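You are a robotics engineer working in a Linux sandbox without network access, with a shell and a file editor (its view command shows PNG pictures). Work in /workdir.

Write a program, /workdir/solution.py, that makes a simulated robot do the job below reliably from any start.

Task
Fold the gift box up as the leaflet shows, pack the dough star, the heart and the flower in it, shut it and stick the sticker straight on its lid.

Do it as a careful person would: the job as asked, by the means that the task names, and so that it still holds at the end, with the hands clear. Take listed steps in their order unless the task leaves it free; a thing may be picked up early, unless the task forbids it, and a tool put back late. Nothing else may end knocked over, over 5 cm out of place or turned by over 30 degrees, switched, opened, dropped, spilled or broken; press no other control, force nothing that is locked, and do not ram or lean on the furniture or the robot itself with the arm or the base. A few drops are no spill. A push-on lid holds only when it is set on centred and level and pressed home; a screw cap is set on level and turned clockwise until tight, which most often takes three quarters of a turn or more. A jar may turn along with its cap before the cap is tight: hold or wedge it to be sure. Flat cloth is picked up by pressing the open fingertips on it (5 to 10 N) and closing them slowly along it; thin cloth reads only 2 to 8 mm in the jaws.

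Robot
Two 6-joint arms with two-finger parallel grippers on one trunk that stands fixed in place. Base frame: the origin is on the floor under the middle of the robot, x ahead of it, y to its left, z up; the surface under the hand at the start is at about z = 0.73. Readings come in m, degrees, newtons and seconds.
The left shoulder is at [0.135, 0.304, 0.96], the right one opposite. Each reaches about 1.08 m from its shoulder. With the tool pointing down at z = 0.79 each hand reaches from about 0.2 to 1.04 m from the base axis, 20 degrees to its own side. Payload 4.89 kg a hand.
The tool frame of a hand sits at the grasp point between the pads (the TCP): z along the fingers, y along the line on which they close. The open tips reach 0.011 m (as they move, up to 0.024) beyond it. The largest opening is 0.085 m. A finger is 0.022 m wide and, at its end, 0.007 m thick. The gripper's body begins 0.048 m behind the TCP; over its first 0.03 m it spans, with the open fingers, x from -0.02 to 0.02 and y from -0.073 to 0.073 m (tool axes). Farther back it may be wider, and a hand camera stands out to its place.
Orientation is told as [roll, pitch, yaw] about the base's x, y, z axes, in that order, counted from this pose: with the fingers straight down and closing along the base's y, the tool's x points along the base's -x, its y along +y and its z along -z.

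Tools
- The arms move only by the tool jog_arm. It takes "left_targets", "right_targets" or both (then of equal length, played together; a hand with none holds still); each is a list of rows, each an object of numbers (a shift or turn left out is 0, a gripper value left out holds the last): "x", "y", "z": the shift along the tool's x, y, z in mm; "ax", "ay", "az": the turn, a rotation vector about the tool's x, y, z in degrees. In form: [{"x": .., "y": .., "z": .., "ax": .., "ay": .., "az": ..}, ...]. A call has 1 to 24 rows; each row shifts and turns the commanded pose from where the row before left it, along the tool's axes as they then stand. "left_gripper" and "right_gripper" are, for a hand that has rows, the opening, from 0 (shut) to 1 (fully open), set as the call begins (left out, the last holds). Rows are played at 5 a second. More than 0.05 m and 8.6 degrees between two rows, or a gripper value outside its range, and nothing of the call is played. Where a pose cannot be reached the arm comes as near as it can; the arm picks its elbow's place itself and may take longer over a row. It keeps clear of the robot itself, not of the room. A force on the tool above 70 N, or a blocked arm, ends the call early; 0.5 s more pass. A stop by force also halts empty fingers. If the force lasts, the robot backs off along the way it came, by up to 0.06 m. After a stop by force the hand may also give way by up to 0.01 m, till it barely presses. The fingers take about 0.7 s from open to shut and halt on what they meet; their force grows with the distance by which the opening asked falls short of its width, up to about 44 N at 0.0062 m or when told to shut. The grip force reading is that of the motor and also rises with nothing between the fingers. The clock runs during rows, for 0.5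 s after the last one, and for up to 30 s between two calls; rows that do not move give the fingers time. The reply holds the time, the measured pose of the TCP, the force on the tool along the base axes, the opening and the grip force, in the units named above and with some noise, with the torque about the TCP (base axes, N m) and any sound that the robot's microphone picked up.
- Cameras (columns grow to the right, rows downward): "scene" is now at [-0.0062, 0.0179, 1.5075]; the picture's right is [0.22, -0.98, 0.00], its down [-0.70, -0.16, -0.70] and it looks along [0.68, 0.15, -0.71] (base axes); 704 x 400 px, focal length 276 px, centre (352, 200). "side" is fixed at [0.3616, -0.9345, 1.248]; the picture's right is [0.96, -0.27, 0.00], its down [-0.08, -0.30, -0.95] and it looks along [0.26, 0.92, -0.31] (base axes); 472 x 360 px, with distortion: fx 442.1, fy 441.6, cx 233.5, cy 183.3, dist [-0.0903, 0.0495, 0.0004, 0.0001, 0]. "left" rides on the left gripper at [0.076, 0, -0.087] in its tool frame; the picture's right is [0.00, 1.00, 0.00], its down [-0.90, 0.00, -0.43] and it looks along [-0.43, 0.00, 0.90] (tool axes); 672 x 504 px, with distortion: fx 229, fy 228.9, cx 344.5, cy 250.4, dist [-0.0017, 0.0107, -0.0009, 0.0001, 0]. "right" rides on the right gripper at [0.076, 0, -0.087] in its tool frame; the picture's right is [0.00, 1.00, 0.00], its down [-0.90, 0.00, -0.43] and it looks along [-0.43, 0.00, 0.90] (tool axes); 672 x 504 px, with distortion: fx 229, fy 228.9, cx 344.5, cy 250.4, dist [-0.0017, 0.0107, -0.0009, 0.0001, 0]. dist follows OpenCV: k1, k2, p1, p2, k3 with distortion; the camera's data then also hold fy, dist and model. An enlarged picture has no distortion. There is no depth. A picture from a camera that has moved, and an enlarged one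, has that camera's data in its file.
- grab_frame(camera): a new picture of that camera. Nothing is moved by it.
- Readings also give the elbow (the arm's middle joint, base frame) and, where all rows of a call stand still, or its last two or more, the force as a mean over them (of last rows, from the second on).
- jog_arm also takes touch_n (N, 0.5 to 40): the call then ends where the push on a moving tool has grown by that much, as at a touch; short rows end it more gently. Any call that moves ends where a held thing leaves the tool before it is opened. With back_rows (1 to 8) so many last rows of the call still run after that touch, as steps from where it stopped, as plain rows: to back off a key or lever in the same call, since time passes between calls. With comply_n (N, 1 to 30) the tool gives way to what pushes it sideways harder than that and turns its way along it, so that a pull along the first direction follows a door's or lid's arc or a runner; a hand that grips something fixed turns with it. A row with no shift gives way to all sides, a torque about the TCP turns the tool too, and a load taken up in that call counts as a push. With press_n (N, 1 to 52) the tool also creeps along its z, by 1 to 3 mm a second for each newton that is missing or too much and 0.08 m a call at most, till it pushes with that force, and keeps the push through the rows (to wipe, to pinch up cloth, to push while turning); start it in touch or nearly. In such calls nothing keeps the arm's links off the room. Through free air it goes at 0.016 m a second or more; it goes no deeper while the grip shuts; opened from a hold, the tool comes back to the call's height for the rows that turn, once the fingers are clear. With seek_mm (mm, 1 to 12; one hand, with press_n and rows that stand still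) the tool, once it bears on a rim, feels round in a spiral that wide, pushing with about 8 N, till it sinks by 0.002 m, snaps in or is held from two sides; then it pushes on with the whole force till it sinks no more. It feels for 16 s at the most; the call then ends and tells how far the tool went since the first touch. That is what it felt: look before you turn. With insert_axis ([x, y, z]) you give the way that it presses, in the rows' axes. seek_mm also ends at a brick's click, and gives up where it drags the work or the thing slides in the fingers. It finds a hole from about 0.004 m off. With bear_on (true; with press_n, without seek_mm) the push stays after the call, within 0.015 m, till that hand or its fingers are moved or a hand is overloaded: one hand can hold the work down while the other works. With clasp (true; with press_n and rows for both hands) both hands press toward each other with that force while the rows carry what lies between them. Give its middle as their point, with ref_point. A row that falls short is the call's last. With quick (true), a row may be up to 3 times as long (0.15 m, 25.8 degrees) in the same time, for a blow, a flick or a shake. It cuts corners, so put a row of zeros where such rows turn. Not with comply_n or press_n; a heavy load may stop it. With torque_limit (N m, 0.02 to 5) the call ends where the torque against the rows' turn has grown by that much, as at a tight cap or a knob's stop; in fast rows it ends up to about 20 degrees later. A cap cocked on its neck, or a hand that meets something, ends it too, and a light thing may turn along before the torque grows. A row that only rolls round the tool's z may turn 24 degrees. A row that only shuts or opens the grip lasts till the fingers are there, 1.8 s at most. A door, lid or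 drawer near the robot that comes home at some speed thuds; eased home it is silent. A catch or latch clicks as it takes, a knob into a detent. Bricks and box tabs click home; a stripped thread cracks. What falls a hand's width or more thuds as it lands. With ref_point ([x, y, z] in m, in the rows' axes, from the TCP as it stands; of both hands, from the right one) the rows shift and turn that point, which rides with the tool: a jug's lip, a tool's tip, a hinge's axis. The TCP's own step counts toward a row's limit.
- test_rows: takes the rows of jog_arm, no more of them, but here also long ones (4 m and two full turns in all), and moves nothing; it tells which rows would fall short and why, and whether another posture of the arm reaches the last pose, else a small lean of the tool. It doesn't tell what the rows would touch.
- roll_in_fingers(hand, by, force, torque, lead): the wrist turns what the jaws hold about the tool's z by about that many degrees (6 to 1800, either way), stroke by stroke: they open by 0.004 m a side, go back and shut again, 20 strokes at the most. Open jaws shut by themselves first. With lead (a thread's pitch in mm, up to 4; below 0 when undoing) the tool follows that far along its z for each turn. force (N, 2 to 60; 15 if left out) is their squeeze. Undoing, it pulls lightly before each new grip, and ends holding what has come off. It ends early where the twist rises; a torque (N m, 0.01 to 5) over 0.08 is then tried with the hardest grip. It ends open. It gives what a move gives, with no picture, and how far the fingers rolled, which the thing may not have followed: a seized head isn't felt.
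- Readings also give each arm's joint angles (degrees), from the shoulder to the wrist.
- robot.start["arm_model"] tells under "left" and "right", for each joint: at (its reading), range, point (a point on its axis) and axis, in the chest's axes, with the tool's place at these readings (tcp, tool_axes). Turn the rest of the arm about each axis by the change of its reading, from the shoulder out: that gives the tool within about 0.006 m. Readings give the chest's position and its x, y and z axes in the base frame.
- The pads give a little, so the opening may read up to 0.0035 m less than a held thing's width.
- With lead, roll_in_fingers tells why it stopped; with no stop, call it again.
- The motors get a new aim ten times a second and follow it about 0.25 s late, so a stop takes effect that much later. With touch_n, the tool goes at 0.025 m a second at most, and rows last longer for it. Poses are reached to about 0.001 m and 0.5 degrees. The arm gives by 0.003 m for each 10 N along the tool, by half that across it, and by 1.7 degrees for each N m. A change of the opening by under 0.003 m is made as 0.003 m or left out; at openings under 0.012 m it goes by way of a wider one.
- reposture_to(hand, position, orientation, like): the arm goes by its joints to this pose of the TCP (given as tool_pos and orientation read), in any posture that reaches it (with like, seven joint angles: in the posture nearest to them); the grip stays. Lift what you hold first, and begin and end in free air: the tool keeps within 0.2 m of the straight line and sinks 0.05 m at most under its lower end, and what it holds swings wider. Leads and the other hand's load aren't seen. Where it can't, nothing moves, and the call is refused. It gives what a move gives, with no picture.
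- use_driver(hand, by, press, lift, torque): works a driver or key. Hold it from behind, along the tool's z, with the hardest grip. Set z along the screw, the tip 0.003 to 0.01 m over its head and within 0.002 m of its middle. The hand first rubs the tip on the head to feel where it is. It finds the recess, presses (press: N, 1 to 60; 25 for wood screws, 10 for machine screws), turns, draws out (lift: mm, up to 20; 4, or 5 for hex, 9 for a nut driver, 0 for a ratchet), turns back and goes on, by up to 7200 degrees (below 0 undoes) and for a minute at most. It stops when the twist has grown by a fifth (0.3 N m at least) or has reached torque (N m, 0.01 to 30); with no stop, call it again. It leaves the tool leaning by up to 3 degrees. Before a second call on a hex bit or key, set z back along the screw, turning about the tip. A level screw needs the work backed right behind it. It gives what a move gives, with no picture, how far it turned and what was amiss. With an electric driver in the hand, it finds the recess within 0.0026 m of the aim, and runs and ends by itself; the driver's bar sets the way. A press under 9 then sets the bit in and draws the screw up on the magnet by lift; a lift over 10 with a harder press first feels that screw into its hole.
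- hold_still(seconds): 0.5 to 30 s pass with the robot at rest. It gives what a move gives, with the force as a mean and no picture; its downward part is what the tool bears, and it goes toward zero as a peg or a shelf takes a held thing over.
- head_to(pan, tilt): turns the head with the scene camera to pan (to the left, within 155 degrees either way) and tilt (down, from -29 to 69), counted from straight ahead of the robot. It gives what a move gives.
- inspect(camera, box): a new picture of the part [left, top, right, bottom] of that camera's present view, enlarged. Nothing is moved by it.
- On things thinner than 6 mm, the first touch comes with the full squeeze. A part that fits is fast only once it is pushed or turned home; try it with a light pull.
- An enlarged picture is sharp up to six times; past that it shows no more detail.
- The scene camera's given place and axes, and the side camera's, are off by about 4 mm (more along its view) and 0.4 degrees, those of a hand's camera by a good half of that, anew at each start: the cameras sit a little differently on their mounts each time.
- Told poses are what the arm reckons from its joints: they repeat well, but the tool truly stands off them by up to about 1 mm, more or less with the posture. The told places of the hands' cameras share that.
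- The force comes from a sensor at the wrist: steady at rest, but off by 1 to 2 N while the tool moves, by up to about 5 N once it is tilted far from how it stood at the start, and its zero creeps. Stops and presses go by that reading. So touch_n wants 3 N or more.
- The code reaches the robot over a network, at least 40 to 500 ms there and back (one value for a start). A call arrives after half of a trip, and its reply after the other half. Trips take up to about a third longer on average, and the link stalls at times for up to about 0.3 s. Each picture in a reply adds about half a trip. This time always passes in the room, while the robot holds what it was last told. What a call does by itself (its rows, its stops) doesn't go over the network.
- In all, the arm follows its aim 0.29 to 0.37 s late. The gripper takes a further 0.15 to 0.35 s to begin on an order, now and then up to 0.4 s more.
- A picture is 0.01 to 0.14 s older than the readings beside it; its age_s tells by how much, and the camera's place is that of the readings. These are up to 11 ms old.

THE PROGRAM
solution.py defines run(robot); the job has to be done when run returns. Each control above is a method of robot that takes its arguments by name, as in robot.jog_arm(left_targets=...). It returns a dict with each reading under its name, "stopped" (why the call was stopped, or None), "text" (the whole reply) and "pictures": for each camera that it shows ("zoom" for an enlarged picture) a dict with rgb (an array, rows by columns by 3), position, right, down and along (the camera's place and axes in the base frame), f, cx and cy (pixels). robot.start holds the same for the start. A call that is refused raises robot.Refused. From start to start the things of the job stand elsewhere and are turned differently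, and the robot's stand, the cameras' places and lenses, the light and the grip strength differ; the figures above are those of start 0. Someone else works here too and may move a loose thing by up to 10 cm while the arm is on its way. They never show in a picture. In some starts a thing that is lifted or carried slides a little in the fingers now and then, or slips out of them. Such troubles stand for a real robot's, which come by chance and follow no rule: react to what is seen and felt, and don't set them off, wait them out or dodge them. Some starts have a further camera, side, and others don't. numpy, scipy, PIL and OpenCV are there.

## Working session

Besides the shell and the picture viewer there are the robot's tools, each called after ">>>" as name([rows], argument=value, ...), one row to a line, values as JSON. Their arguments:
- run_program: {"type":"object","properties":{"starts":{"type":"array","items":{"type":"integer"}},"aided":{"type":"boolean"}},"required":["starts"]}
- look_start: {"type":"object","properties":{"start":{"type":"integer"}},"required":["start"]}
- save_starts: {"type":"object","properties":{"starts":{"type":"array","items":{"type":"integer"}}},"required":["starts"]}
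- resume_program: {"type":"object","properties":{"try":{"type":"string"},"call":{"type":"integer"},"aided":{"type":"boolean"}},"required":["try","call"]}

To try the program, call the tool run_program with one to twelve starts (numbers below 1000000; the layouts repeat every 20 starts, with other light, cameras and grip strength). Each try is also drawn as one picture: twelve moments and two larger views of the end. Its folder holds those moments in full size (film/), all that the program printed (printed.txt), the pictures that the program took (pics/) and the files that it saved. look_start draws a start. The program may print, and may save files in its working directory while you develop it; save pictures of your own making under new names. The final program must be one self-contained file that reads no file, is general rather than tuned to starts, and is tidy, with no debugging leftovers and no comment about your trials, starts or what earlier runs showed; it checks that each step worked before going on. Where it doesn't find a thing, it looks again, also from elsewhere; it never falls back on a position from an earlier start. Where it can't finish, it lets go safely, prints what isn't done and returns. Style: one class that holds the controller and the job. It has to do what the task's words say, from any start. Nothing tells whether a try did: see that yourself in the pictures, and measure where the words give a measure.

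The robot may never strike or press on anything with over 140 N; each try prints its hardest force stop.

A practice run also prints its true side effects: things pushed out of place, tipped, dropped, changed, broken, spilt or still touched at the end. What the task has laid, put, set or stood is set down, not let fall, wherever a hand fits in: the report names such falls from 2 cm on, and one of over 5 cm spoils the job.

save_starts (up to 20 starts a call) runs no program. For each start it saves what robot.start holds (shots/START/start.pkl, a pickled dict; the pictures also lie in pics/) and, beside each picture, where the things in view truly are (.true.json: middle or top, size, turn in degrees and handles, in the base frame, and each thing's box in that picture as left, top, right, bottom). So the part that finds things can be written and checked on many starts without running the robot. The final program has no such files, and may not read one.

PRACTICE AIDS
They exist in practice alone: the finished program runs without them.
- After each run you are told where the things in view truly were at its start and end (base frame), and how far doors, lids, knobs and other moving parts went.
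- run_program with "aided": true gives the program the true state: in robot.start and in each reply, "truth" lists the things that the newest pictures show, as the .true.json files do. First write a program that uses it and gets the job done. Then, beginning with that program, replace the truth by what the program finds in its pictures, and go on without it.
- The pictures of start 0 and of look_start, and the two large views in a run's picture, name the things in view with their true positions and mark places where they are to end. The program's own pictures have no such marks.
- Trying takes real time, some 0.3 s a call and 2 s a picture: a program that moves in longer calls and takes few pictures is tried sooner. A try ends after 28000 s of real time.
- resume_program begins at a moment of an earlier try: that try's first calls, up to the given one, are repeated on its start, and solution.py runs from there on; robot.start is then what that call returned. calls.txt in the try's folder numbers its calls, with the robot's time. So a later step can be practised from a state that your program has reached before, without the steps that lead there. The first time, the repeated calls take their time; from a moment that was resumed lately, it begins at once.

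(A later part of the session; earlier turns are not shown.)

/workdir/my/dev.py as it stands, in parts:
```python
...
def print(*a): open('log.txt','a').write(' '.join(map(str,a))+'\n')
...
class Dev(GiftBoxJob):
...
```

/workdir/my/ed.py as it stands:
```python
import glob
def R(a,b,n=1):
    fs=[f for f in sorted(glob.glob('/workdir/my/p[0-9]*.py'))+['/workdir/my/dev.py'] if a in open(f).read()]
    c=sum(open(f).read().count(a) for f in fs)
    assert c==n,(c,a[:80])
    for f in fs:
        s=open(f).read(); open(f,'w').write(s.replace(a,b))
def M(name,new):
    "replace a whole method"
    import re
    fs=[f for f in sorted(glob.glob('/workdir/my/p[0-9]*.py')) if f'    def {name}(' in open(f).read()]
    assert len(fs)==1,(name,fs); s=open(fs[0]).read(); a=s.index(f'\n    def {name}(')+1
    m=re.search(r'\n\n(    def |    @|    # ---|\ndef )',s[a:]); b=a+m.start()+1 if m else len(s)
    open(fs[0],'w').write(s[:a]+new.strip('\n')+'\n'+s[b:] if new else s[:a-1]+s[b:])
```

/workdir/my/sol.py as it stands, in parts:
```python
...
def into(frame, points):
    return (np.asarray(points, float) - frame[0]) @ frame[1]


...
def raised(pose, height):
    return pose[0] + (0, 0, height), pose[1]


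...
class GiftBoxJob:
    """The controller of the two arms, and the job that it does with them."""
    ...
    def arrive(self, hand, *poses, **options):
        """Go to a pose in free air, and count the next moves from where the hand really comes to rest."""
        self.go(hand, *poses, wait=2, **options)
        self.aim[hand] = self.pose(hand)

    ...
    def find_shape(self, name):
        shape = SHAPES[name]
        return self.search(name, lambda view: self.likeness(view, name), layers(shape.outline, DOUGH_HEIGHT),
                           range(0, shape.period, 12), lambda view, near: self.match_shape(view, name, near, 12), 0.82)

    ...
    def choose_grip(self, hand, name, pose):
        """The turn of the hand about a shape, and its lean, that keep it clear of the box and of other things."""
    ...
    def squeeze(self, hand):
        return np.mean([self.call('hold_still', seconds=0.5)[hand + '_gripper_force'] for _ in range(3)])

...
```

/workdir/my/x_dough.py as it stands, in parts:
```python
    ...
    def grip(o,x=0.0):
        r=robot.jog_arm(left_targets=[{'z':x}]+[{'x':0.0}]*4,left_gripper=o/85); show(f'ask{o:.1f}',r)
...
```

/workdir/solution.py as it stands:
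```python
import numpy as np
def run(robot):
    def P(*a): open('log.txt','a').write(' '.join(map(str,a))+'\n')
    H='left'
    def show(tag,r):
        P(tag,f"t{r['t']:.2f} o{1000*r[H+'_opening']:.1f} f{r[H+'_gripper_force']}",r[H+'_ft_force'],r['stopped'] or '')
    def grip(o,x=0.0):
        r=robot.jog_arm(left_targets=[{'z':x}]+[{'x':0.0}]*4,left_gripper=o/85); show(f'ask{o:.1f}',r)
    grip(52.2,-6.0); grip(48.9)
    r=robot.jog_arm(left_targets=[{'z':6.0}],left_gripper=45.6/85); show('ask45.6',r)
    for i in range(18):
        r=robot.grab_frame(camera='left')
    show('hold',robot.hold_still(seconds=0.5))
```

```bash
cd /workdir; python3 - <<'E'
import sys; sys.path.insert(0,'my')
from ed import *
R('''# Each shape: its outline, its redness and blueness, the turn after which it looks the same, and how it is gripped (along
# x, round a point on y, at an opening that holds it gently); then the spot in the box where it is set down.
Shape = namedtuple('Shape', 'outline tint period grip_y opening spot')
SHAPES = {
    'star': Shape(-RAYS[::6, ::-1] * np.tile([[28.4], [15.8]], (5, 1)), (0.47, -1.5), 72, -5.5, 49.5, (-14, 19)),
    'heart': Shape(np.array(HALF_HEART + [(-x, y) for x, y in HALF_HEART[-2:0:-1]]), (1.25, 0.3), 360, 0, 48, (-6, -23)),
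    'flower': Shape(RAYS * (20.3 + 5.7 * np.abs(np.sin(3 * ROUND[:, None])) ** 0.8), (-1.28, 0.46), 60, 0, 45.6, (19, 21)),
}
''','''STAR = -RAYS[::6, ::-1] * np.tile([[28.4], [15.8]], (5, 1))
HEART = np.array(HALF_HEART + [(-x, y) for x, y in HALF_HEART[-2:0:-1]])
FLOWER = RAYS * (20.3 + 5.7 * np.abs(np.sin(3 * ROUND[:, None])) ** 0.8)
# Each shape: its outline, its redness and blueness, the turn after which it looks the same, how it is gripped (along x,
# round a point on y; the opening that is tried first, and the one that should hold it), and its spot in the box.
Shape = namedtuple('Shape', 'outline tint period grip_y first_opening opening spot')
SHAPES = {
    'star': Shape(STAR, (0.47, -1.5), 72, -5.5, 49.5, 49.5, (-14, 19)),
    'heart': Shape(HEART, (1.25, 0.3), 360, 0, 49.2, 48.0, (-6, -23)),
    'flower': Shape(FLOWER, (-1.28, 0.46), 60, 0, 47.0, 45.6, (19, 21)),
}
''')
R('''        for tighter, enough in ((0, 1.3), (0.8, 1.3), (1.6, 1.0), (2.4, 0.6)):
            for gap in (6.6, 3.3, 0):       # in short steps, since fingers that come fast dent the dough
                self.grip(hand, shape.opening - tighter + gap)
            if self.squeeze(hand) > enough:
                return grasp
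        raise RuntimeError(f'the fingers do not feel the {name}')
''','''        self.close_gently(hand, name)
        return grasp
''')
R('''    def pick_up(self, hand''','''    def close_gently(self, hand, name):
        """Close on a shape a little more at a time until it is just held.

        Jaws that are stopped well short of their opening press with their least force, which dents the dough. They
        make no fine steps either, so each opening is reached from a wider one.
        """
        shape = SHAPES[name]
        self.grip(hand, shape.first_opening + 2 * JAW_STEP)
        for opening in np.arange(shape.first_opening, shape.opening - 4, -0.4):
            self.grip(hand, opening + JAW_STEP)
            self.grip(hand, opening)
            if self.squeeze(hand) > np.interp(shape.opening - opening, (0.4, 1.6, 3), (1.25, 0.8, 0.6)):
                if opening < shape.opening - 2.2:
                    print(f'The {name} is narrower than it should be and may be dented.')
                return
        raise RuntimeError(f'the fingers do not feel the {name}')

    def pick_up(self, hand''')
R("FULL_OPENING = 85.0\n","FULL_OPENING = 85.0\nJAW_STEP = 3.6                  # the least change of the opening that the jaws make reliably\n")
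E
cat > my/x.py <<'E'

def experiment(s,name):
    pose=s.find_shape(name); x,y,_=into(s.frame,pose[0]); hand='left' if x<0 else 'right'
    turn,lean,spot=s.choose_grip(hand,name,pose)
    grasp=s.pick_up(hand,name,pose,turn,lean); up=raised(grasp,30)
    s.arrive(hand,up,(up[0]+(-60,0,10),up[1]),up); s.squeeze(hand)
    s.go(hand,grasp,step=8,wait=1); s.grip(hand,SHAPES[name].opening+9); s.go(hand,raised(grasp,30),raised(grasp,150))
def steps(s):
    st=GiftBoxJob.steps(s)[:2]
    return st+[(n,partial(experiment,s,n)) for n in SHAPES]
Dev.steps=steps
E
my/mk x from=92_45:2
```

```text
resume 092_start45 call 24
```

>>> resume_program(try="092_start45", call=24)

```text
start 45: the program ran to its end; ended at 159 s after 99 calls; force stops 0; side effects: none; picture: runs/094_start45/film.png
truly, at the start (base frame, m): gift box middle [0.457, 0.064, 0.731], turned -92.0 degrees; dough star middle [0.463, 0.375, 0.739], turned -78.0 degrees; gift box inside top [0.461, 0.064, 0.733], turned -92.0 degrees; heart middle [0.582, 0.286, 0.739], turned 91.0 degrees; flower middle [0.731, 0.275, 0.739], turned -64.0 degrees; sticker middle [0.618, -0.226, 0.805], turned -92.0 degrees; sticker feeder middle [0.678, -0.227, 0.767], turned -92.0 degrees; dough bead middle [0.56, 0.485, 0.748], turned 90.0 degrees; gift box right lid wing middle [0.622, -0.037, 0.731], turned to 0.0 degrees (shut 90.0, open 0.0); gift box right back ear middle [0.536, -0.047, 0.731], turned to 0.0 degrees (shut 90.0, open 0.0); tail knob middle [0.66, 0.485, 0.747], turned -90.0 degrees; dough bead middle [0.48, 0.6, 0.748], turned 90.0 degrees; gift box right inner wall middle [0.452, -0.113, 0.731], turned to 0.0 degrees (shut 90.0, open 0.0); leg piece middle [0.479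, 0.499, 0.735], turned 25.0 degrees; gift box right wall top middle [0.453, -0.082, 0.731], turned to 0.0 degrees (shut 90.0, open 0.0); gift box right outer wall middle [0.454, -0.052, 0.731], turned to -0.0 degrees (shut 90.0, open 0.0)
truly, at the end (base frame, m): gift box middle [0.441, 0.063, 0.732], turned -90.0 degrees; dough star middle [0.462, 0.375, 0.739], turned -77.0 degrees; gift box inside top [0.445, 0.063, 0.733], turned -90.0 degrees; heart middle [0.582, 0.286, 0.739], turned 91.0 degrees; flower middle [0.731, 0.275, 0.739], turned -64.0 degrees; sticker middle [0.618, -0.226, 0.805], turned -92.0 degrees; gift box left lid wing middle [0.609, 0.159, 0.732], turned to 0.0 degrees (shut 90.0, open 0.0); tail knob middle [0.66, 0.485, 0.747], turned -90.0 degrees; gift box tuck flap middle [0.686, 0.062, 0.732], turned to -0.0 degrees (shut 90.0, open 0.0); gift box left back ear middle [0.524, 0.172, 0.732], turned to 0.0 degrees (shut 90.0, open 0.0); gift box lid middle [0.607, 0.062, 0.732], turned to 0.0 degrees (shut 90.0, open 0.0); gift box leaflet middle [0.891, 0.03, 0.863], turned -90.0 degrees; dough bead middle [0.56, 0.485, 0.748], turned 90.0 degrees; yellow two-by-three brick middle [0.479, -0.547, 0.742], turned 90.0 degrees; white two-by-two brick middle [0.543, -0.541, 0.742], turned 90.0 degrees; black round brick middle [0.468, -0.489, 0.742], turned 90.0 degrees
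truly, parts that move: gift box right lid wing turns from 90 (shut) to 0 (open) degrees: 0 at the start, 0 to 0 on the way, 0 at the end; gift box right back ear turns from 90 (shut) to 0 (open) degrees: 0 at the start, 0 to 0 on the way, 0 at the end; gift box right inner wall turns from 90 (shut) to 0 (open) degrees: 0 at the start, 0 to 0.1 on the way, 0.1 at the end; gift box right wall top turns from 90 (shut) to 0 (open) degrees: 0 at the start, -0.1 to 0 on the way, -0.1 at the end; gift box right outer wall turns from 90 (shut) to 0 (open) degrees: -0 at the start, -0 to -0 on the way, 0 at the end; gift box left inner wall turns from 90 (shut) to 0 (open) degrees: 0 at the start, 0 to 0.3 on the way, 0.2 at the end; gift box left wall top turns from 90 (shut) to 0 (open) degrees: 0 at the start, -0.2 to 0 on the way, -0.2 at the end; gift box left outer wall turns from 90 (shut) to 0 (open) degrees: -0 at the start, -0 to -0 on the way, 0 at the end
```

```bash
cd /workdir; grep -v "scene\|look\| left " runs/094_start45/log.txt | cut -c1-160 | tr '\n' ';'; my/mk final; awk 'length>126' solution.py | head; cp solution.py my/final_v3.py
```

```text
[2] star #24 t=34 ;  grip (288, np.float64(23.65), array([-14,  19]));  force 2.0 o49.7;  force 1.6 o49.3;[3] heart #47 t=62 ;  grip (180, np.float64(10.0), array([ -6, -23]));  force 0.4 o49.7;  force 0.9 o49.3;  force 0.7 o49.3;  force 1.7 o48.6;  force 1.4 o48.6;[4] flower #85 t=110 ;  grip (0, np.float64(24.0), array([19, 21]));  force 0.9 o47.3;  force 0.9 o46.9;  force 1.1 o47.3;  force 1.5 o46.5;  force 1.2 o46.5;end #123 t=159 ;
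```

>>> run_program(starts=[54,55,56,59,60,61,62,63,65,70,91,92])

```text
start 54: the program ran to its end; ended at 823 s after 365 calls; force stops 0; side effects: none; picture: runs/095_start54/film.png
truly, at the start (base frame, m): gift box middle [0.688, -0.015, 0.731], turned -92.0 degrees; dough star middle [0.801, 0.213, 0.739], turned 176.0 degrees; gift box inside top [0.692, -0.015, 0.733], turned -92.0 degrees; heart middle [0.675, 0.267, 0.739], turned 140.0 degrees; flower middle [0.889, 0.312, 0.739], turned 153.0 degrees; sticker middle [0.717, -0.3, 0.805], turned -119.0 degrees; gift box right inner wall middle [0.683, -0.192, 0.731], turned to 0.0 degrees (shut 90.0, open 0.0); gift box right wall top middle [0.684, -0.162, 0.731], turned to 0.0 degrees (shut 90.0, open 0.0); gift box right front ear middle [0.602, -0.122, 0.731], turned to -0.0 degrees (shut 90.0, open 0.0); gift box right outer wall middle [0.685, -0.131, 0.731], turned to -0.0 degrees (shut 90.0, open 0.0); gift box right back ear middle [0.767, -0.127, 0.731], turned to 0.0 degrees (shut 90.0, open 0.0); sticker feeder middle [0.77, -0.329, 0.767], turned -119.0 degrees; gift box front wall middle [0.605, -0.012, 0.731], turned to 0.0 degrees (shut 90.0, open 0.0); leg piece middle [0.679, 0.449, 0.735], turned 25.0 degrees; dough bead middle [0.76, 0.435, 0.748], turned 90.0 degrees; gift box back wall middle [0.772, -0.017, 0.731], turned to -0.0 degrees (shut 90.0, open 0.0)
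truly, at the end (base frame, m): gift box middle [0.638, 0.003, 0.731], turned -93.0 degrees; dough star middle [0.667, 0.047, 0.742], turned 145.0 degrees; gift box inside top [0.642, 0.003, 0.733], turned -93.0 degrees; heart middle [0.623, 0.011, 0.742], turned 87.0 degrees; flower middle [0.664, -0.017, 0.742], turned 180.0 degrees; sticker middle [0.639, -0.021, 0.786], turned -92.0 degrees; black round brick middle [0.668, -0.539, 0.742], turned 90.0 degrees; dough bead middle [0.67, 0.64, 0.748], turned 90.0 degrees; dough bead middle [0.68, 0.55, 0.748], turned 90.0 degrees; yellow two-by-three brick middle [0.679, -0.597, 0.742], turned 90.0 degrees; black round brick middle [0.667, -0.486, 0.742], turned -92.0 degrees; leg piece middle [0.679, 0.449, 0.735], turned 25.0 degrees; white two-by-two brick middle [0.743, -0.59, 0.742], turned 90.0 degrees; leg piece middle [0.679, 0.742, 0.735], turned -20.0 degrees; yellow two-by-four brick middle [0.743, -0.515, 0.742], turned -92.0 degrees; dough bead middle [0.76, 0.435, 0.748], turned 90.0 degrees
truly, parts that move: gift box right inner wall turns from 90 (shut) to 0 (open) degrees: 0 at the start, 0 to 109 on the way, 96 at the end; gift box right wall top turns from 90 (shut) to 0 (open) degrees: 0 at the start, -0.2 to 99.1 on the way, 83.2 at the end; gift box right front ear turns from 90 (shut) to 0 (open) degrees: -0 at the start, -8.3 to 164.8 on the way, 89.5 at the end; gift box right outer wall turns from 90 (shut) to 0 (open) degrees: -0 at the start, -0.2 to 90.5 on the way, 89.5 at the end; gift box right back ear turns from 90 (shut) to 0 (open) degrees: 0 at the start, -27.8 to 159.8 on the way, 89.5 at the end; gift box front wall turns from 90 (shut) to 0 (open) degrees: 0 at the start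, 0 to 138.7 on the way, 89.4 at the end; gift box back wall turns from 90 (shut) to 0 (open) degrees: -0 at the start, -0 to 147.9 on the way, 90.9 at the end; gift box left inner wall turns from 90 (shut) to 0 (open) degrees: 0 at the start, 0 to 108.9 on the way, 96.5 at the end
The box is folded, packed, shut and labelled.

start 55: the program ran to its end; ended at 725 s after 357 calls; force stops 0; side effects: none; picture: runs/095_start55/film.png
truly, at the start (base frame, m): gift box middle [0.546, -0.073, 0.731], turned -102.0 degrees; dough star middle [0.506, 0.218, 0.739], turned 126.0 degrees; gift box inside top [0.55, -0.074, 0.733], turned -102.0 degrees; heart middle [0.676, 0.302, 0.739], turned -121.0 degrees; flower middle [0.743, 0.191, 0.739], turned 114.0 degrees; sticker middle [0.715, -0.419, 0.805], turned -56.0 degrees; tail knob middle [0.71, 0.385, 0.747], turned -90.0 degrees; dough bead middle [0.61, 0.385, 0.748], turned 90.0 degrees; sticker feeder middle [0.765, -0.386, 0.767], turned -56.0 degrees; gift box right lid wing middle [0.69, -0.202, 0.731], turned to 0.0 degrees (shut 90.0, open 0.0); gift box right back ear middle [0.605, -0.197, 0.731], turned to 0.0 degrees (shut 90.0, open 0.0); gift box left inner wall middle [0.582, 0.1, 0.731], turned to 0.0 degrees (shut 90.0, open 0.0); leg piece middle [0.529, 0.399, 0.735], turned 25.0 degrees; gift box right inner wall middle [0.51, -0.246, 0.731], turned to 0.0 degrees (shut 90.0, open 0.0); gift box right wall top middle [0.516, -0.217, 0.731], turned to 0.0 degrees (shut 90.0, open 0.0); gift box right outer wall middle [0.522, -0.186, 0.731], turned to -0.0 degrees (shut 90.0, open 0.0)
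truly, at the end (base frame, m): gift box middle [0.491, -0.091, 0.731], turned -92.0 degrees; dough star middle [0.518, -0.043, 0.742], turned 67.0 degrees; gift box inside top [0.495, -0.091, 0.733], turned -92.0 degrees; heart middle [0.47, -0.083, 0.742], turned -90.0 degrees; flower middle [0.511, -0.112, 0.742], turned 118.0 degrees; sticker middle [0.488, -0.105, 0.786], turned -93.0 degrees; dough bead middle [0.52, 0.59, 0.748], turned 90.0 degrees; black round brick middle [0.518, -0.589, 0.742], turned 90.0 degrees; black round brick middle [0.517, -0.536, 0.742], turned -92.0 degrees; dough bead middle [0.53, 0.5, 0.748], turned 90.0 degrees; yellow two-by-three brick middle [0.529, -0.647, 0.742], turned 90.0 degrees; yellow two-by-four brick middle [0.593, -0.565, 0.742], turned -92.0 degrees; white two-by-two brick middle [0.593, -0.64, 0.742], turned 90.0 degrees; leg piece middle [0.529, 0.692, 0.735], turned -20.0 degrees; red two-by-three brick middle [0.654, -0.615, 0.742], turned 90.0 degrees; yellow two-by-two brick middle [0.655, -0.546, 0.742], turned 94.0 degrees
truly, parts that move: gift box right lid wing turns from 90 (shut) to 0 (open) degrees: 0 at the start, 0 to 158.9 on the way, 88.9 at the end; gift box right back ear turns from 90 (shut) to 0 (open) degrees: 0 at the start, -25.1 to 159.9 on the way, 89.5 at the end; gift box left inner wall turns from 90 (shut) to 0 (open) degrees: 0 at the start, 0 to 109.8 on the way, 97.9 at the end; gift box right inner wall turns from 90 (shut) to 0 (open) degrees: 0 at the start, 0 to 109.8 on the way, 95.6 at the end; gift box right wall top turns from 90 (shut) to 0 (open) degrees: 0 at the start, -0.2 to 99 on the way, 83.6 at the end; gift box right outer wall turns from 90 (shut) to 0 (open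) degrees: -0 at the start, -0.2 to 90.5 on the way, 89.5 at the end; gift box left wall top turns from 90 (shut) to 0 (open) degrees: 0 at the start, -0.2 to 94.1 on the way, 81.2 at the end; gift box left outer wall turns from 90 (shut) to 0 (open) degrees: -0 at the start, -0 to 90.5 on the way, 89.6 at the end
The box is folded, packed, shut and labelled.

start 56: the program ran to its end; ended at 787 s after 364 calls; force stops 0; side effects: none; picture: runs/095_start56/film.png
truly, at the start (base frame, m): gift box middle [0.548, 0.106, 0.731], turned -82.0 degrees; dough star middle [0.717, 0.358, 0.739], turned -128.0 degrees; gift box inside top [0.552, 0.107, 0.733], turned -82.0 degrees; heart middle [0.627, 0.384, 0.739], turned -128.0 degrees; flower middle [0.82, 0.382, 0.739], turned 48.0 degrees; sticker middle [0.706, -0.134, 0.805], turned -77.0 degrees; leg piece middle [0.579, 0.549, 0.735], turned 25.0 degrees; dough bead middle [0.66, 0.535, 0.748], turned 90.0 degrees; dough bead middle [0.58, 0.65, 0.748], turned 90.0 degrees; gift box right inner wall middle [0.574, -0.069, 0.731], turned to 0.0 degrees (shut 90.0, open 0.0); gift box right wall top middle [0.569, -0.039, 0.731], turned to 0.0 degrees (shut 90.0, open 0.0); gift box right back ear middle [0.646, 0.01, 0.731], turned to 0.0 degrees (shut 90.0, open 0.0); sticker feeder middle [0.764, -0.121, 0.767], turned -77.0 degrees; gift box right outer wall middle [0.565, -0.008, 0.731], turned to -0.0 degrees (shut 90.0, open 0.0); dough bead middle [0.57, 0.74, 0.748], turned 90.0 degrees; gift box right lid wing middle [0.728, 0.034, 0.731], turned to 0.0 degrees (shut 90.0, open 0.0)
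truly, at the end (base frame, m): gift box middle [0.533, 0.103, 0.731], turned -93.0 degrees; dough star middle [0.564, 0.148, 0.742], turned -148.0 degrees; gift box inside top [0.537, 0.103, 0.733], turned -93.0 degrees; heart middle [0.513, 0.111, 0.742], turned -95.0 degrees; flower middle [0.558, 0.082, 0.742], turned 57.0 degrees; sticker middle [0.535, 0.084, 0.786], turned -93.0 degrees; dough bead middle [0.58, 0.65, 0.748], turned 90.0 degrees; leg piece middle [0.579, 0.549, 0.735], turned 25.0 degrees; yellow two-by-three brick middle [0.579, -0.497, 0.742], turned 90.0 degrees; black round brick middle [0.568, -0.439, 0.742], turned 90.0 degrees; dough bead middle [0.57, 0.74, 0.748], turned 90.0 degrees; dough bead middle [0.66, 0.535, 0.748], turned 90.0 degrees; white two-by-two brick middle [0.643, -0.491, 0.742], turned 90.0 degrees; black round brick middle [0.567, -0.387, 0.742], turned -92.0 degrees; yellow two-by-four brick middle [0.643, -0.415, 0.742], turned -92.0 degrees; green base plate middle [0.697, -0.68, 0.735], turned 90.0 degrees
truly, parts that move: gift box right inner wall turns from 90 (shut) to 0 (open) degrees: 0 at the start, 0 to 110.7 on the way, 95.8 at the end; gift box right wall top turns from 90 (shut) to 0 (open) degrees: 0 at the start, -0.2 to 99.1 on the way, 83.4 at the end; gift box right back ear turns from 90 (shut) to 0 (open) degrees: 0 at the start, -30.5 to 163.9 on the way, 89.5 at the end; gift box right outer wall turns from 90 (shut) to 0 (open) degrees: -0 at the start, -0.2 to 90.5 on the way, 89.5 at the end; gift box right lid wing turns from 90 (shut) to 0 (open) degrees: 0 at the start, 0 to 158.9 on the way, 88.9 at the end; gift box left inner wall turns from 90 (shut) to 0 (open) degrees: 0 at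 the start, 0 to 109.6 on the way, 95.8 at the end; gift box left wall top turns from 90 (shut) to 0 (open) degrees: 0 at the start, -0.3 to 98.5 on the way, 83.4 at the end; gift box left outer wall turns from 90 (shut) to 0 (open) degrees: -0 at the start, -0 to 90.5 on the way, 89.5 at the end
The box is folded, packed, shut and labelled.

start 59: the program ran to its end; ended at 734 s after 358 calls; force stops 0; side effects: none; picture: runs/095_start59/film.png
truly, at the start (base frame, m): gift box middle [0.538, 0.127, 0.731], turned -77.0 degrees; dough star middle [0.777, 0.362, 0.739], turned 173.0 degrees; gift box inside top [0.541, 0.128, 0.733], turned -77.0 degrees; heart middle [0.81, 0.448, 0.739], turned -100.0 degrees; flower middle [0.568, 0.417, 0.739], turned -94.0 degrees; sticker middle [0.629, -0.215, 0.805], turned -57.0 degrees; leg piece middle [0.529, 0.549, 0.735], turned 25.0 degrees; dough bead middle [0.61, 0.535, 0.748], turned 90.0 degrees; dough bead middle [0.53, 0.65, 0.748], turned 90.0 degrees; gift box right inner wall middle [0.577, -0.046, 0.731], turned to 0.0 degrees (shut 90.0, open 0.0); gift box right wall top middle [0.571, -0.016, 0.731], turned to 0.0 degrees (shut 90.0, open 0.0); tail knob middle [0.71, 0.535, 0.747], turned -90.0 degrees; sticker feeder middle [0.68, -0.183, 0.767], turned -57.0 degrees; gift box left inner wall middle [0.498, 0.299, 0.731], turned to 0.0 degrees (shut 90.0, open 0.0); gift box right outer wall middle [0.564, 0.014, 0.731], turned to -0.0 degrees (shut 90.0, open 0.0); gift box right front ear middle [0.482, 0.001, 0.731], turned to -0.0 degrees (shut 90.0, open 0.0)
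truly, at the end (base frame, m): gift box middle [0.487, 0.105, 0.731], turned -91.0 degrees; dough star middle [0.514, 0.151, 0.742], turned 142.0 degrees; gift box inside top [0.491, 0.105, 0.733], turned -91.0 degrees; heart middle [0.466, 0.113, 0.742], turned -90.0 degrees; flower middle [0.51, 0.085, 0.742], turned -123.0 degrees; sticker middle [0.488, 0.086, 0.786], turned -92.0 degrees; dough bead middle [0.53, 0.65, 0.748], turned 90.0 degrees; leg piece middle [0.529, 0.549, 0.735], turned 25.0 degrees; yellow two-by-three brick middle [0.529, -0.497, 0.742], turned 90.0 degrees; dough bead middle [0.61, 0.535, 0.748], turned 90.0 degrees; white two-by-two brick middle [0.593, -0.491, 0.742], turned 90.0 degrees; black round brick middle [0.518, -0.439, 0.742], turned 90.0 degrees; dough bead middle [0.52, 0.74, 0.748], turned 90.0 degrees; black round brick middle [0.517, -0.387, 0.742], turned -92.0 degrees; yellow two-by-four brick middle [0.593, -0.415, 0.742], turned -92.0 degrees; green base plate middle [0.647, -0.68, 0.735], turned 90.0 degrees
truly, parts that move: gift box right inner wall turns from 90 (shut) to 0 (open) degrees: 0 at the start, 0 to 110.4 on the way, 97.7 at the end; gift box right wall top turns from 90 (shut) to 0 (open) degrees: 0 at the start, -0.2 to 98.8 on the way, 81.5 at the end; gift box left inner wall turns from 90 (shut) to 0 (open) degrees: 0 at the start, 0 to 109.3 on the way, 94.2 at the end; gift box right outer wall turns from 90 (shut) to 0 (open) degrees: -0 at the start, -0.2 to 90.5 on the way, 89.6 at the end; gift box right front ear turns from 90 (shut) to 0 (open) degrees: -0 at the start, -9.8 to 163.4 on the way, 89.5 at the end; gift box left wall top turns from 90 (shut) to 0 (open) degrees: 0 at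 the start, -0.3 to 98.9 on the way, 85 at the end; gift box left outer wall turns from 90 (shut) to 0 (open) degrees: -0 at the start, -0.1 to 90.5 on the way, 89.5 at the end; gift box left back ear turns from 90 (shut) to 0 (open) degrees: 0 at the start, -35 to 162.8 on the way, 89.5 at the end
The box is folded, packed, shut and labelled.

start 60: the program ran to its end; ended at 815 s after 379 calls; force stops 0; side effects: none; picture: runs/095_start60/film.png
truly, at the start (base frame, m): gift box middle [0.629, 0.135, 0.731], turned -76.0 degrees; dough star middle [0.602, 0.493, 0.739], turned 108.0 degrees; gift box inside top [0.633, 0.136, 0.733], turned -76.0 degrees; heart middle [0.852, 0.459, 0.739], turned 79.0 degrees; flower middle [0.61, 0.393, 0.739], turned -91.0 degrees; sticker middle [0.746, -0.132, 0.805], turned -103.0 degrees; gift box left inner wall middle [0.586, 0.307, 0.731], turned to 0.0 degrees (shut 90.0, open 0.0); gift box left wall top middle [0.593, 0.278, 0.731], turned to 0.0 degrees (shut 90.0, open 0.0); gift box left front ear middle [0.522, 0.221, 0.731], turned to -0.0 degrees (shut 90.0, open 0.0); gift box left outer wall middle [0.601, 0.248, 0.731], turned to -0.0 degrees (shut 90.0, open 0.0); gift box left back ear middle [0.682, 0.262, 0.731], turned to 0.0 degrees (shut 90.0, open 0.0); gift box right front ear middle [0.575, 0.009, 0.731], turned to -0.0 degrees (shut 90.0, open 0.0); gift box right wall top middle [0.665, -0.007, 0.731], turned to 0.0 degrees (shut 90.0, open 0.0); gift box right outer wall middle [0.657, 0.023, 0.731], turned to -0.0 degrees (shut 90.0, open 0.0); gift box right inner wall middle [0.672, -0.037, 0.731], turned to 0.0 degrees (shut 90.0, open 0.0); gift box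 front wall middle [0.548, 0.115, 0.731], turned to 0.0 degrees (shut 90.0, open 0.0)
truly, at the end (base frame, m): gift box middle [0.591, 0.106, 0.731], turned -92.0 degrees; dough star middle [0.616, 0.15, 0.742], turned 56.0 degrees; gift box inside top [0.595, 0.106, 0.733], turned -92.0 degrees; heart middle [0.571, 0.114, 0.742], turned 88.0 degrees; flower middle [0.61, 0.086, 0.742], turned -62.0 degrees; sticker middle [0.592, 0.091, 0.786], turned -92.0 degrees; leg piece middle [0.629, 0.599, 0.735], turned 25.0 degrees; dough bead middle [0.63, 0.7, 0.748], turned 90.0 degrees; yellow two-by-three brick middle [0.629, -0.447, 0.742], turned 90.0 degrees; dough bead middle [0.71, 0.585, 0.748], turned 90.0 degrees; black round brick middle [0.618, -0.389, 0.742], turned 90.0 degrees; dough bead middle [0.62, 0.79, 0.748], turned 90.0 degrees; white two-by-two brick middle [0.693, -0.441, 0.742], turned 90.0 degrees; black round brick middle [0.617, -0.337, 0.742], turned -92.0 degrees; green base plate middle [0.747, -0.63, 0.735], turned 90.0 degrees; yellow two-by-four brick middle [0.693, -0.365, 0.742], turned -92.0 degrees
truly, parts that move: gift box left inner wall turns from 90 (shut) to 0 (open) degrees: 0 at the start, 0 to 108.6 on the way, 95.6 at the end; gift box left wall top turns from 90 (shut) to 0 (open) degrees: 0 at the start, -0.3 to 98.9 on the way, 83.6 at the end; gift box left front ear turns from 90 (shut) to 0 (open) degrees: -0 at the start, -11.8 to 164.9 on the way, 89.5 at the end; gift box left outer wall turns from 90 (shut) to 0 (open) degrees: -0 at the start, -0 to 90.5 on the way, 89.5 at the end; gift box left back ear turns from 90 (shut) to 0 (open) degrees: 0 at the start, -30.5 to 161.5 on the way, 89.5 at the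 end; gift box right front ear turns from 90 (shut) to 0 (open) degrees: -0 at the start, -11.8 to 162.5 on the way, 89.5 at the end; gift box right wall top turns from 90 (shut) to 0 (open) degrees: 0 at the start, 0 to 98.9 on the way, 83.2 at the end; gift box right outer wall turns from 90 (shut) to 0 (open) degrees: -0 at the start, -0.2 to 90.5 on the way, 89.5 at the end
The box is folded, packed, shut and labelled.

start 61: the program ran to its end; ended at 779 s after 367 calls; force stops 0; side effects: none; picture: runs/095_start61/film.png
truly, at the start (base frame, m): gift box middle [0.571, -0.043, 0.731], turned -105.0 degrees; dough star middle [0.54, 0.266, 0.739], turned -55.0 degrees; gift box inside top [0.575, -0.044, 0.733], turned -105.0 degrees; heart middle [0.85, 0.325, 0.739], turned -35.0 degrees; flower middle [0.636, 0.213, 0.739], turned -166.0 degrees; sticker middle [0.703, -0.315, 0.805], turned -117.0 degrees; gift box right wall top middle [0.533, -0.185, 0.731], turned to 0.0 degrees (shut 90.0, open 0.0); gift box right outer wall middle [0.541, -0.155, 0.731], turned to -0.0 degrees (shut 90.0, open 0.0); gift box right inner wall middle [0.525, -0.214, 0.731], turned to 0.0 degrees (shut 90.0, open 0.0); gift box right front ear middle [0.463, -0.128, 0.731], turned to -0.0 degrees (shut 90.0, open 0.0); dough bead middle [0.66, 0.435, 0.748], turned 90.0 degrees; gift box right back ear middle [0.622, -0.171, 0.731], turned to 0.0 degrees (shut 90.0, open 0.0); leg piece middle [0.579, 0.449, 0.735], turned 25.0 degrees; gift box front wall middle [0.49, -0.021, 0.731], turned to 0.0 degrees (shut 90.0, open 0.0); gift box back wall middle [0.652, -0.065, 0.731], turned to -0.0 degrees (shut 90.0, open 0.0); tail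 knob middle [0.76, 0.435, 0.747], turned -90.0 degrees
truly, at the end (base frame, m): gift box middle [0.533, -0.058, 0.731], turned -90.0 degrees; dough star middle [0.562, -0.009, 0.742], turned -75.0 degrees; gift box inside top [0.537, -0.058, 0.733], turned -90.0 degrees; heart middle [0.51, -0.052, 0.742], turned -88.0 degrees; flower middle [0.554, -0.079, 0.742], turned 180.0 degrees; sticker middle [0.529, -0.077, 0.786], turned -90.0 degrees; dough bead middle [0.58, 0.55, 0.748], turned 90.0 degrees; dough bead middle [0.57, 0.64, 0.748], turned 90.0 degrees; black round brick middle [0.568, -0.539, 0.742], turned 90.0 degrees; yellow two-by-three brick middle [0.579, -0.597, 0.742], turned 90.0 degrees; black round brick middle [0.567, -0.487, 0.742], turned -92.0 degrees; white two-by-two brick middle [0.643, -0.591, 0.742], turned 90.0 degrees; yellow two-by-four brick middle [0.643, -0.515, 0.742], turned -92.0 degrees; leg piece middle [0.579, 0.449, 0.735], turned 25.0 degrees; leg piece middle [0.579, 0.742, 0.735], turned -20.0 degrees; dough bead middle [0.66, 0.435, 0.748], turned 90.0 degrees
truly, parts that move: gift box right wall top turns from 90 (shut) to 0 (open) degrees: 0 at the start, -0.2 to 99.1 on the way, 82.6 at the end; gift box right outer wall turns from 90 (shut) to 0 (open) degrees: -0 at the start, -0.2 to 90.5 on the way, 89.5 at the end; gift box right inner wall turns from 90 (shut) to 0 (open) degrees: 0 at the start, 0 to 110.5 on the way, 96.6 at the end; gift box right front ear turns from 90 (shut) to 0 (open) degrees: -0 at the start, -5 to 160.8 on the way, 89.5 at the end; gift box right back ear turns from 90 (shut) to 0 (open) degrees: 0 at the start, -27.8 to 164 on the way, 89.5 at the end; gift box front wall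 turns from 90 (shut) to 0 (open) degrees: 0 at the start, 0 to 137.1 on the way, 89.4 at the end; gift box back wall turns from 90 (shut) to 0 (open) degrees: -0 at the start, -0 to 148.1 on the way, 90.9 at the end; gift box left inner wall turns from 90 (shut) to 0 (open) degrees: 0 at the start, 0 to 110.4 on the way, 96.4 at the end
The box is folded, packed, shut and labelled.

start 62: the program ran to its end; ended at 891 s after 397 calls; force stops 1, the hardest at 70 N; side effects: none; picture: runs/095_start62/film.png
truly, at the start (base frame, m): gift box middle [0.819, 0.128, 0.731], turned 118.0 degrees; dough star middle [0.622, 0.478, 0.739], turned -169.0 degrees; gift box inside top [0.816, 0.126, 0.733], turned 118.0 degrees; heart middle [0.855, 0.464, 0.739], turned 146.0 degrees; flower middle [0.675, 0.385, 0.739], turned -168.0 degrees; sticker middle [0.822, -0.215, 0.805], turned -61.0 degrees; gift box tuck flap middle [0.603, 0.012, 0.731], turned to -0.0 degrees (shut 90.0, open 0.0); gift box lid middle [0.673, 0.049, 0.731], turned to -0.0 degrees (shut 90.0, open 0.0); gift box left lid wing middle [0.718, -0.037, 0.731], turned to 0.0 degrees (shut 90.0, open 0.0); gift box right lid wing middle [0.626, 0.134, 0.731], turned to 0.0 degrees (shut 90.0, open 0.0); gift box back wall middle [0.745, 0.088, 0.731], turned to -0.0 degrees (shut 90.0, open 0.0); leg piece middle [0.679, 0.599, 0.735], turned 25.0 degrees; gift box left back ear middle [0.798, -0.007, 0.731], turned to 0.0 degrees (shut 90.0, open 0.0); gift box right back ear middle [0.694, 0.186, 0.731], turned to 0.0 degrees (shut 90.0, open 0.0); dough bead middle [0.76, 0.585, 0.748], turned 90.0 degrees; dough bead middle [0.68, 0.7, 0.748], turned 90.0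 degrees
truly, at the end (base frame, m): gift box middle [0.637, 0.095, 0.731], turned -92.0 degrees; dough star middle [0.665, 0.14, 0.742], turned 140.0 degrees; gift box inside top [0.641, 0.094, 0.733], turned -92.0 degrees; heart middle [0.62, 0.1, 0.742], turned 86.0 degrees; flower middle [0.659, 0.074, 0.742], turned 177.0 degrees; sticker middle [0.634, 0.078, 0.786], turned -93.0 degrees; leg piece middle [0.679, 0.599, 0.735], turned 25.0 degrees; dough bead middle [0.68, 0.7, 0.748], turned 90.0 degrees; yellow two-by-three brick middle [0.679, -0.447, 0.742], turned 90.0 degrees; black round brick middle [0.668, -0.389, 0.742], turned 90.0 degrees; dough bead middle [0.76, 0.585, 0.748], turned 90.0 degrees; dough bead middle [0.67, 0.79, 0.748], turned 90.0 degrees; white two-by-two brick middle [0.743, -0.441, 0.742], turned 90.0 degrees; black round brick middle [0.667, -0.337, 0.742], turned -92.0 degrees
truly, parts that move: gift box tuck flap turns from 90 (shut) to 0 (open) degrees: -0 at the start, -0 to 120.8 on the way, 88 at the end; gift box lid turns from 90 (shut) to 0 (open) degrees: -0 at the start, -3.7 to 91.5 on the way, 91.5 at the end; gift box left lid wing turns from 90 (shut) to 0 (open) degrees: 0 at the start, 0 to 161.9 on the way, 88.9 at the end; gift box right lid wing turns from 90 (shut) to 0 (open) degrees: 0 at the start, 0 to 159.9 on the way, 88.9 at the end; gift box back wall turns from 90 (shut) to 0 (open) degrees: -0 at the start, -0.1 to 148.3 on the way, 90.9 at the end; gift box left back ear turns from 90 (shut) to 0 (open) degrees: 0 at the start, -28.2 to 163.8 on the way, 89.5 at the end; gift box right back ear turns from 90 (shut) to 0 (open) degrees: 0 at the start, -28.2 to 160.3 on the way, 89.5 at the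 end; gift box front wall turns from 90 (shut) to 0 (open) degrees: 0 at the start, 0 to 136.9 on the way, 89.4 at the end
The box is folded, packed, shut and labelled.

start 63: the program ran to its end; ended at 805 s after 399 calls; force stops 0; side effects: none; picture: runs/095_start63/film.png
truly, at the start (base frame, m): gift box middle [0.649, 0.024, 0.731], turned -80.0 degrees; dough star middle [0.665, 0.351, 0.739], turned -47.0 degrees; gift box inside top [0.653, 0.024, 0.733], turned -80.0 degrees; heart middle [0.76, 0.276, 0.739], turned -90.0 degrees; flower middle [0.918, 0.359, 0.739], turned -170.0 degrees; sticker middle [0.847, -0.273, 0.805], turned -109.0 degrees; dough bead middle [0.71, 0.485, 0.748], turned 90.0 degrees; leg piece middle [0.629, 0.499, 0.735], turned 25.0 degrees; gift box right front ear middle [0.585, -0.098, 0.731], turned to -0.0 degrees (shut 90.0, open 0.0); dough bead middle [0.63, 0.6, 0.748], turned 90.0 degrees; gift box right outer wall middle [0.668, -0.091, 0.731], turned to -0.0 degrees (shut 90.0, open 0.0); gift box right wall top middle [0.673, -0.121, 0.731], turned to 0.0 degrees (shut 90.0, open 0.0); tail knob middle [0.81, 0.485, 0.747], turned -90.0 degrees; gift box front wall middle [0.566, 0.01, 0.731], turned to 0.0 degrees (shut 90.0, open 0.0); gift box right inner wall middle [0.678, -0.151, 0.731], turned to 0.0 degrees (shut 90.0, open 0.0); dough bead middle [0.62, 0.69, 0.748], turned 90.0 degrees
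truly, at the end (base frame, m): gift box middle [0.588, 0.025, 0.731], turned -92.0 degrees; dough star middle [0.618, 0.071, 0.742], turned -90.0 degrees; gift box inside top [0.592, 0.025, 0.733], turned -92.0 degrees; heart middle [0.565, 0.033, 0.742], turned -92.0 degrees; flower middle [0.608, 0.006, 0.742], turned 178.0 degrees; sticker middle [0.589, 0.008, 0.786], turned -92.0 degrees; dough bead middle [0.63, 0.6, 0.748], turned 90.0 degrees; yellow two-by-three brick middle [0.629, -0.547, 0.742], turned 90.0 degrees; black round brick middle [0.618, -0.489, 0.742], turned 90.0 degrees; dough bead middle [0.62, 0.69, 0.748], turned 90.0 degrees; leg piece middle [0.629, 0.499, 0.735], turned 25.0 degrees; black round brick middle [0.617, -0.437, 0.742], turned -92.0 degrees; white two-by-two brick middle [0.693, -0.541, 0.742], turned 90.0 degrees; yellow two-by-four brick middle [0.693, -0.465, 0.742], turned -92.0 degrees; dough bead middle [0.71, 0.485, 0.748], turned 90.0 degrees; leg piece middle [0.629, 0.792, 0.735], turned -20.0 degrees
truly, parts that move: gift box right front ear turns from 90 (shut) to 0 (open) degrees: -0 at the start, -5.2 to 161.6 on the way, 89.5 at the end; gift box right outer wall turns from 90 (shut) to 0 (open) degrees: -0 at the start, -0.2 to 90.5 on the way, 89.5 at the end; gift box right wall top turns from 90 (shut) to 0 (open) degrees: 0 at the start, -0.2 to 99.3 on the way, 84 at the end; gift box front wall turns from 90 (shut) to 0 (open) degrees: 0 at the start, 0 to 137.2 on the way, 89.5 at the end; gift box right inner wall turns from 90 (shut) to 0 (open) degrees: 0 at the start, 0 to 109.8 on the way, 95.3 at the end; gift box left inner wall turns from 90 (shut) to 0 (open) degrees: 0 at the start, 0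 to 110.7 on the way, 99.9 at the end; gift box left wall top turns from 90 (shut) to 0 (open) degrees: 0 at the start, -0.2 to 85.5 on the way, 79.3 at the end; gift box left outer wall turns from 90 (shut) to 0 (open) degrees: -0 at the start, -0 to 90.1 on the way, 89.6 at the end
The box is folded, packed, shut and labelled.

start 65: the program ran to its end; ended at 857 s after 402 calls; force stops 0; side effects: none; picture: runs/095_start65/film.png
truly, at the start (base frame, m): gift box middle [0.457, 0.064, 0.731], turned -92.0 degrees; dough star middle [0.463, 0.375, 0.739], turned -78.0 degrees; gift box inside top [0.461, 0.064, 0.733], turned -92.0 degrees; heart middle [0.582, 0.286, 0.739], turned 91.0 degrees; flower middle [0.731, 0.275, 0.739], turned -64.0 degrees; sticker middle [0.618, -0.226, 0.805], turned -92.0 degrees; dough bead middle [0.56, 0.485, 0.748], turned 90.0 degrees; gift box left inner wall middle [0.462, 0.242, 0.731], turned to 0.0 degrees (shut 90.0, open 0.0); gift box left wall top middle [0.461, 0.211, 0.731], turned to 0.0 degrees (shut 90.0, open 0.0); gift box left back ear middle [0.542, 0.172, 0.731], turned to 0.0 degrees (shut 90.0, open 0.0); tail knob middle [0.66, 0.485, 0.747], turned -90.0 degrees; sticker feeder middle [0.678, -0.227, 0.767], turned -92.0 degrees; leg piece middle [0.479, 0.499, 0.735], turned 25.0 degrees; gift box left outer wall middle [0.46, 0.18, 0.731], turned to -0.0 degrees (shut 90.0, open 0.0); gift box left lid wing middle [0.627, 0.157, 0.731], turned to 0.0 degrees (shut 90.0, open 0.0); gift box right lid wing middle [0.622, -0.037, 0.731], turned to 0.0 degrees (shut 90.0, open 0.0)
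truly, at the end (base frame, m): gift box middle [0.426, 0.06, 0.731], turned -91.0 degrees; dough star middle [0.455, 0.108, 0.742], turned -89.0 degrees; gift box inside top [0.43, 0.06, 0.733], turned -91.0 degrees; heart middle [0.404, 0.068, 0.742], turned 88.0 degrees; flower middle [0.444, 0.041, 0.742], turned -60.0 degrees; sticker middle [0.426, 0.043, 0.786], turned -92.0 degrees; dough bead middle [0.48, 0.6, 0.748], turned 90.0 degrees; yellow two-by-three brick middle [0.479, -0.547, 0.742], turned 90.0 degrees; white two-by-two brick middle [0.543, -0.541, 0.742], turned 90.0 degrees; black round brick middle [0.468, -0.489, 0.742], turned 90.0 degrees; dough bead middle [0.47, 0.69, 0.748], turned 90.0 degrees; leg piece middle [0.479, 0.499, 0.735], turned 25.0 degrees; dough bead middle [0.56, 0.485, 0.748], turned 90.0 degrees; yellow two-by-four brick middle [0.543, -0.465, 0.742], turned -92.0 degrees; red two-by-three brick middle [0.604, -0.516, 0.742], turned 90.0 degrees; black round brick middle [0.467, -0.437, 0.742], turned -92.0 degrees
truly, parts that move: gift box left inner wall turns from 90 (shut) to 0 (open) degrees: 0 at the start, 0 to 109.8 on the way, 94.1 at the end; gift box left wall top turns from 90 (shut) to 0 (open) degrees: 0 at the start, -0.2 to 99.1 on the way, 85.2 at the end; gift box left back ear turns from 90 (shut) to 0 (open) degrees: 0 at the start, -55.4 to 162.1 on the way, 89.5 at the end; gift box left outer wall turns from 90 (shut) to 0 (open) degrees: -0 at the start, -0 to 90.5 on the way, 89.5 at the end; gift box left lid wing turns from 90 (shut) to 0 (open) degrees: 0 at the start, 0 to 159.8 on the way, 88.9 at the end; gift box right lid wing turns from 90 (shut) to 0 (open) degrees: 0 at the start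, 0 to 159.4 on the way, 88.9 at the end; gift box right inner wall turns from 90 (shut) to 0 (open) degrees: 0 at the start, 0 to 108.5 on the way, 94.8 at the end; gift box right wall top turns from 90 (shut) to 0 (open) degrees: 0 at the start, -0.1 to 98.8 on the way, 84.4 at the end
Letting go to look again: the flower has slipped out of the fingers.
The box is folded, packed, shut and labelled.

start 70: the program ran to its end; ended at 784 s after 370 calls; force stops 0; side effects: none; picture: runs/095_start70/film.png
truly, at the start (base frame, m): gift box middle [0.664, 0.053, 0.731], turned -107.0 degrees; dough star middle [0.834, 0.434, 0.739], turned 124.0 degrees; gift box inside top [0.668, 0.052, 0.733], turned -107.0 degrees; heart middle [0.78, 0.271, 0.739], turned 62.0 degrees; flower middle [0.921, 0.308, 0.739], turned -65.0 degrees; sticker middle [0.738, -0.282, 0.805], turned -83.0 degrees; gift box right front ear middle [0.552, -0.027, 0.731], turned to -0.0 degrees (shut 90.0, open 0.0); gift box right wall top middle [0.62, -0.087, 0.731], turned to 0.0 degrees (shut 90.0, open 0.0); gift box right inner wall middle [0.611, -0.116, 0.731], turned to 0.0 degrees (shut 90.0, open 0.0); gift box right outer wall middle [0.629, -0.057, 0.731], turned to -0.0 degrees (shut 90.0, open 0.0); gift box left front ear middle [0.618, 0.183, 0.731], turned to -0.0 degrees (shut 90.0, open 0.0); gift box right back ear middle [0.71, -0.076, 0.731], turned to 0.0 degrees (shut 90.0, open 0.0); gift box front wall middle [0.584, 0.078, 0.731], turned to 0.0 degrees (shut 90.0, open 0.0); gift box left inner wall middle [0.717, 0.223, 0.731], turned to 0.0 degrees (shut 90.0, open 0.0); gift box left wall top middle [0.708, 0.194, 0.731],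 turned to 0.0 degrees (shut 90.0, open 0.0); gift box left outer wall middle [0.698, 0.164, 0.731], turned to -0.0 degrees (shut 90.0, open 0.0)
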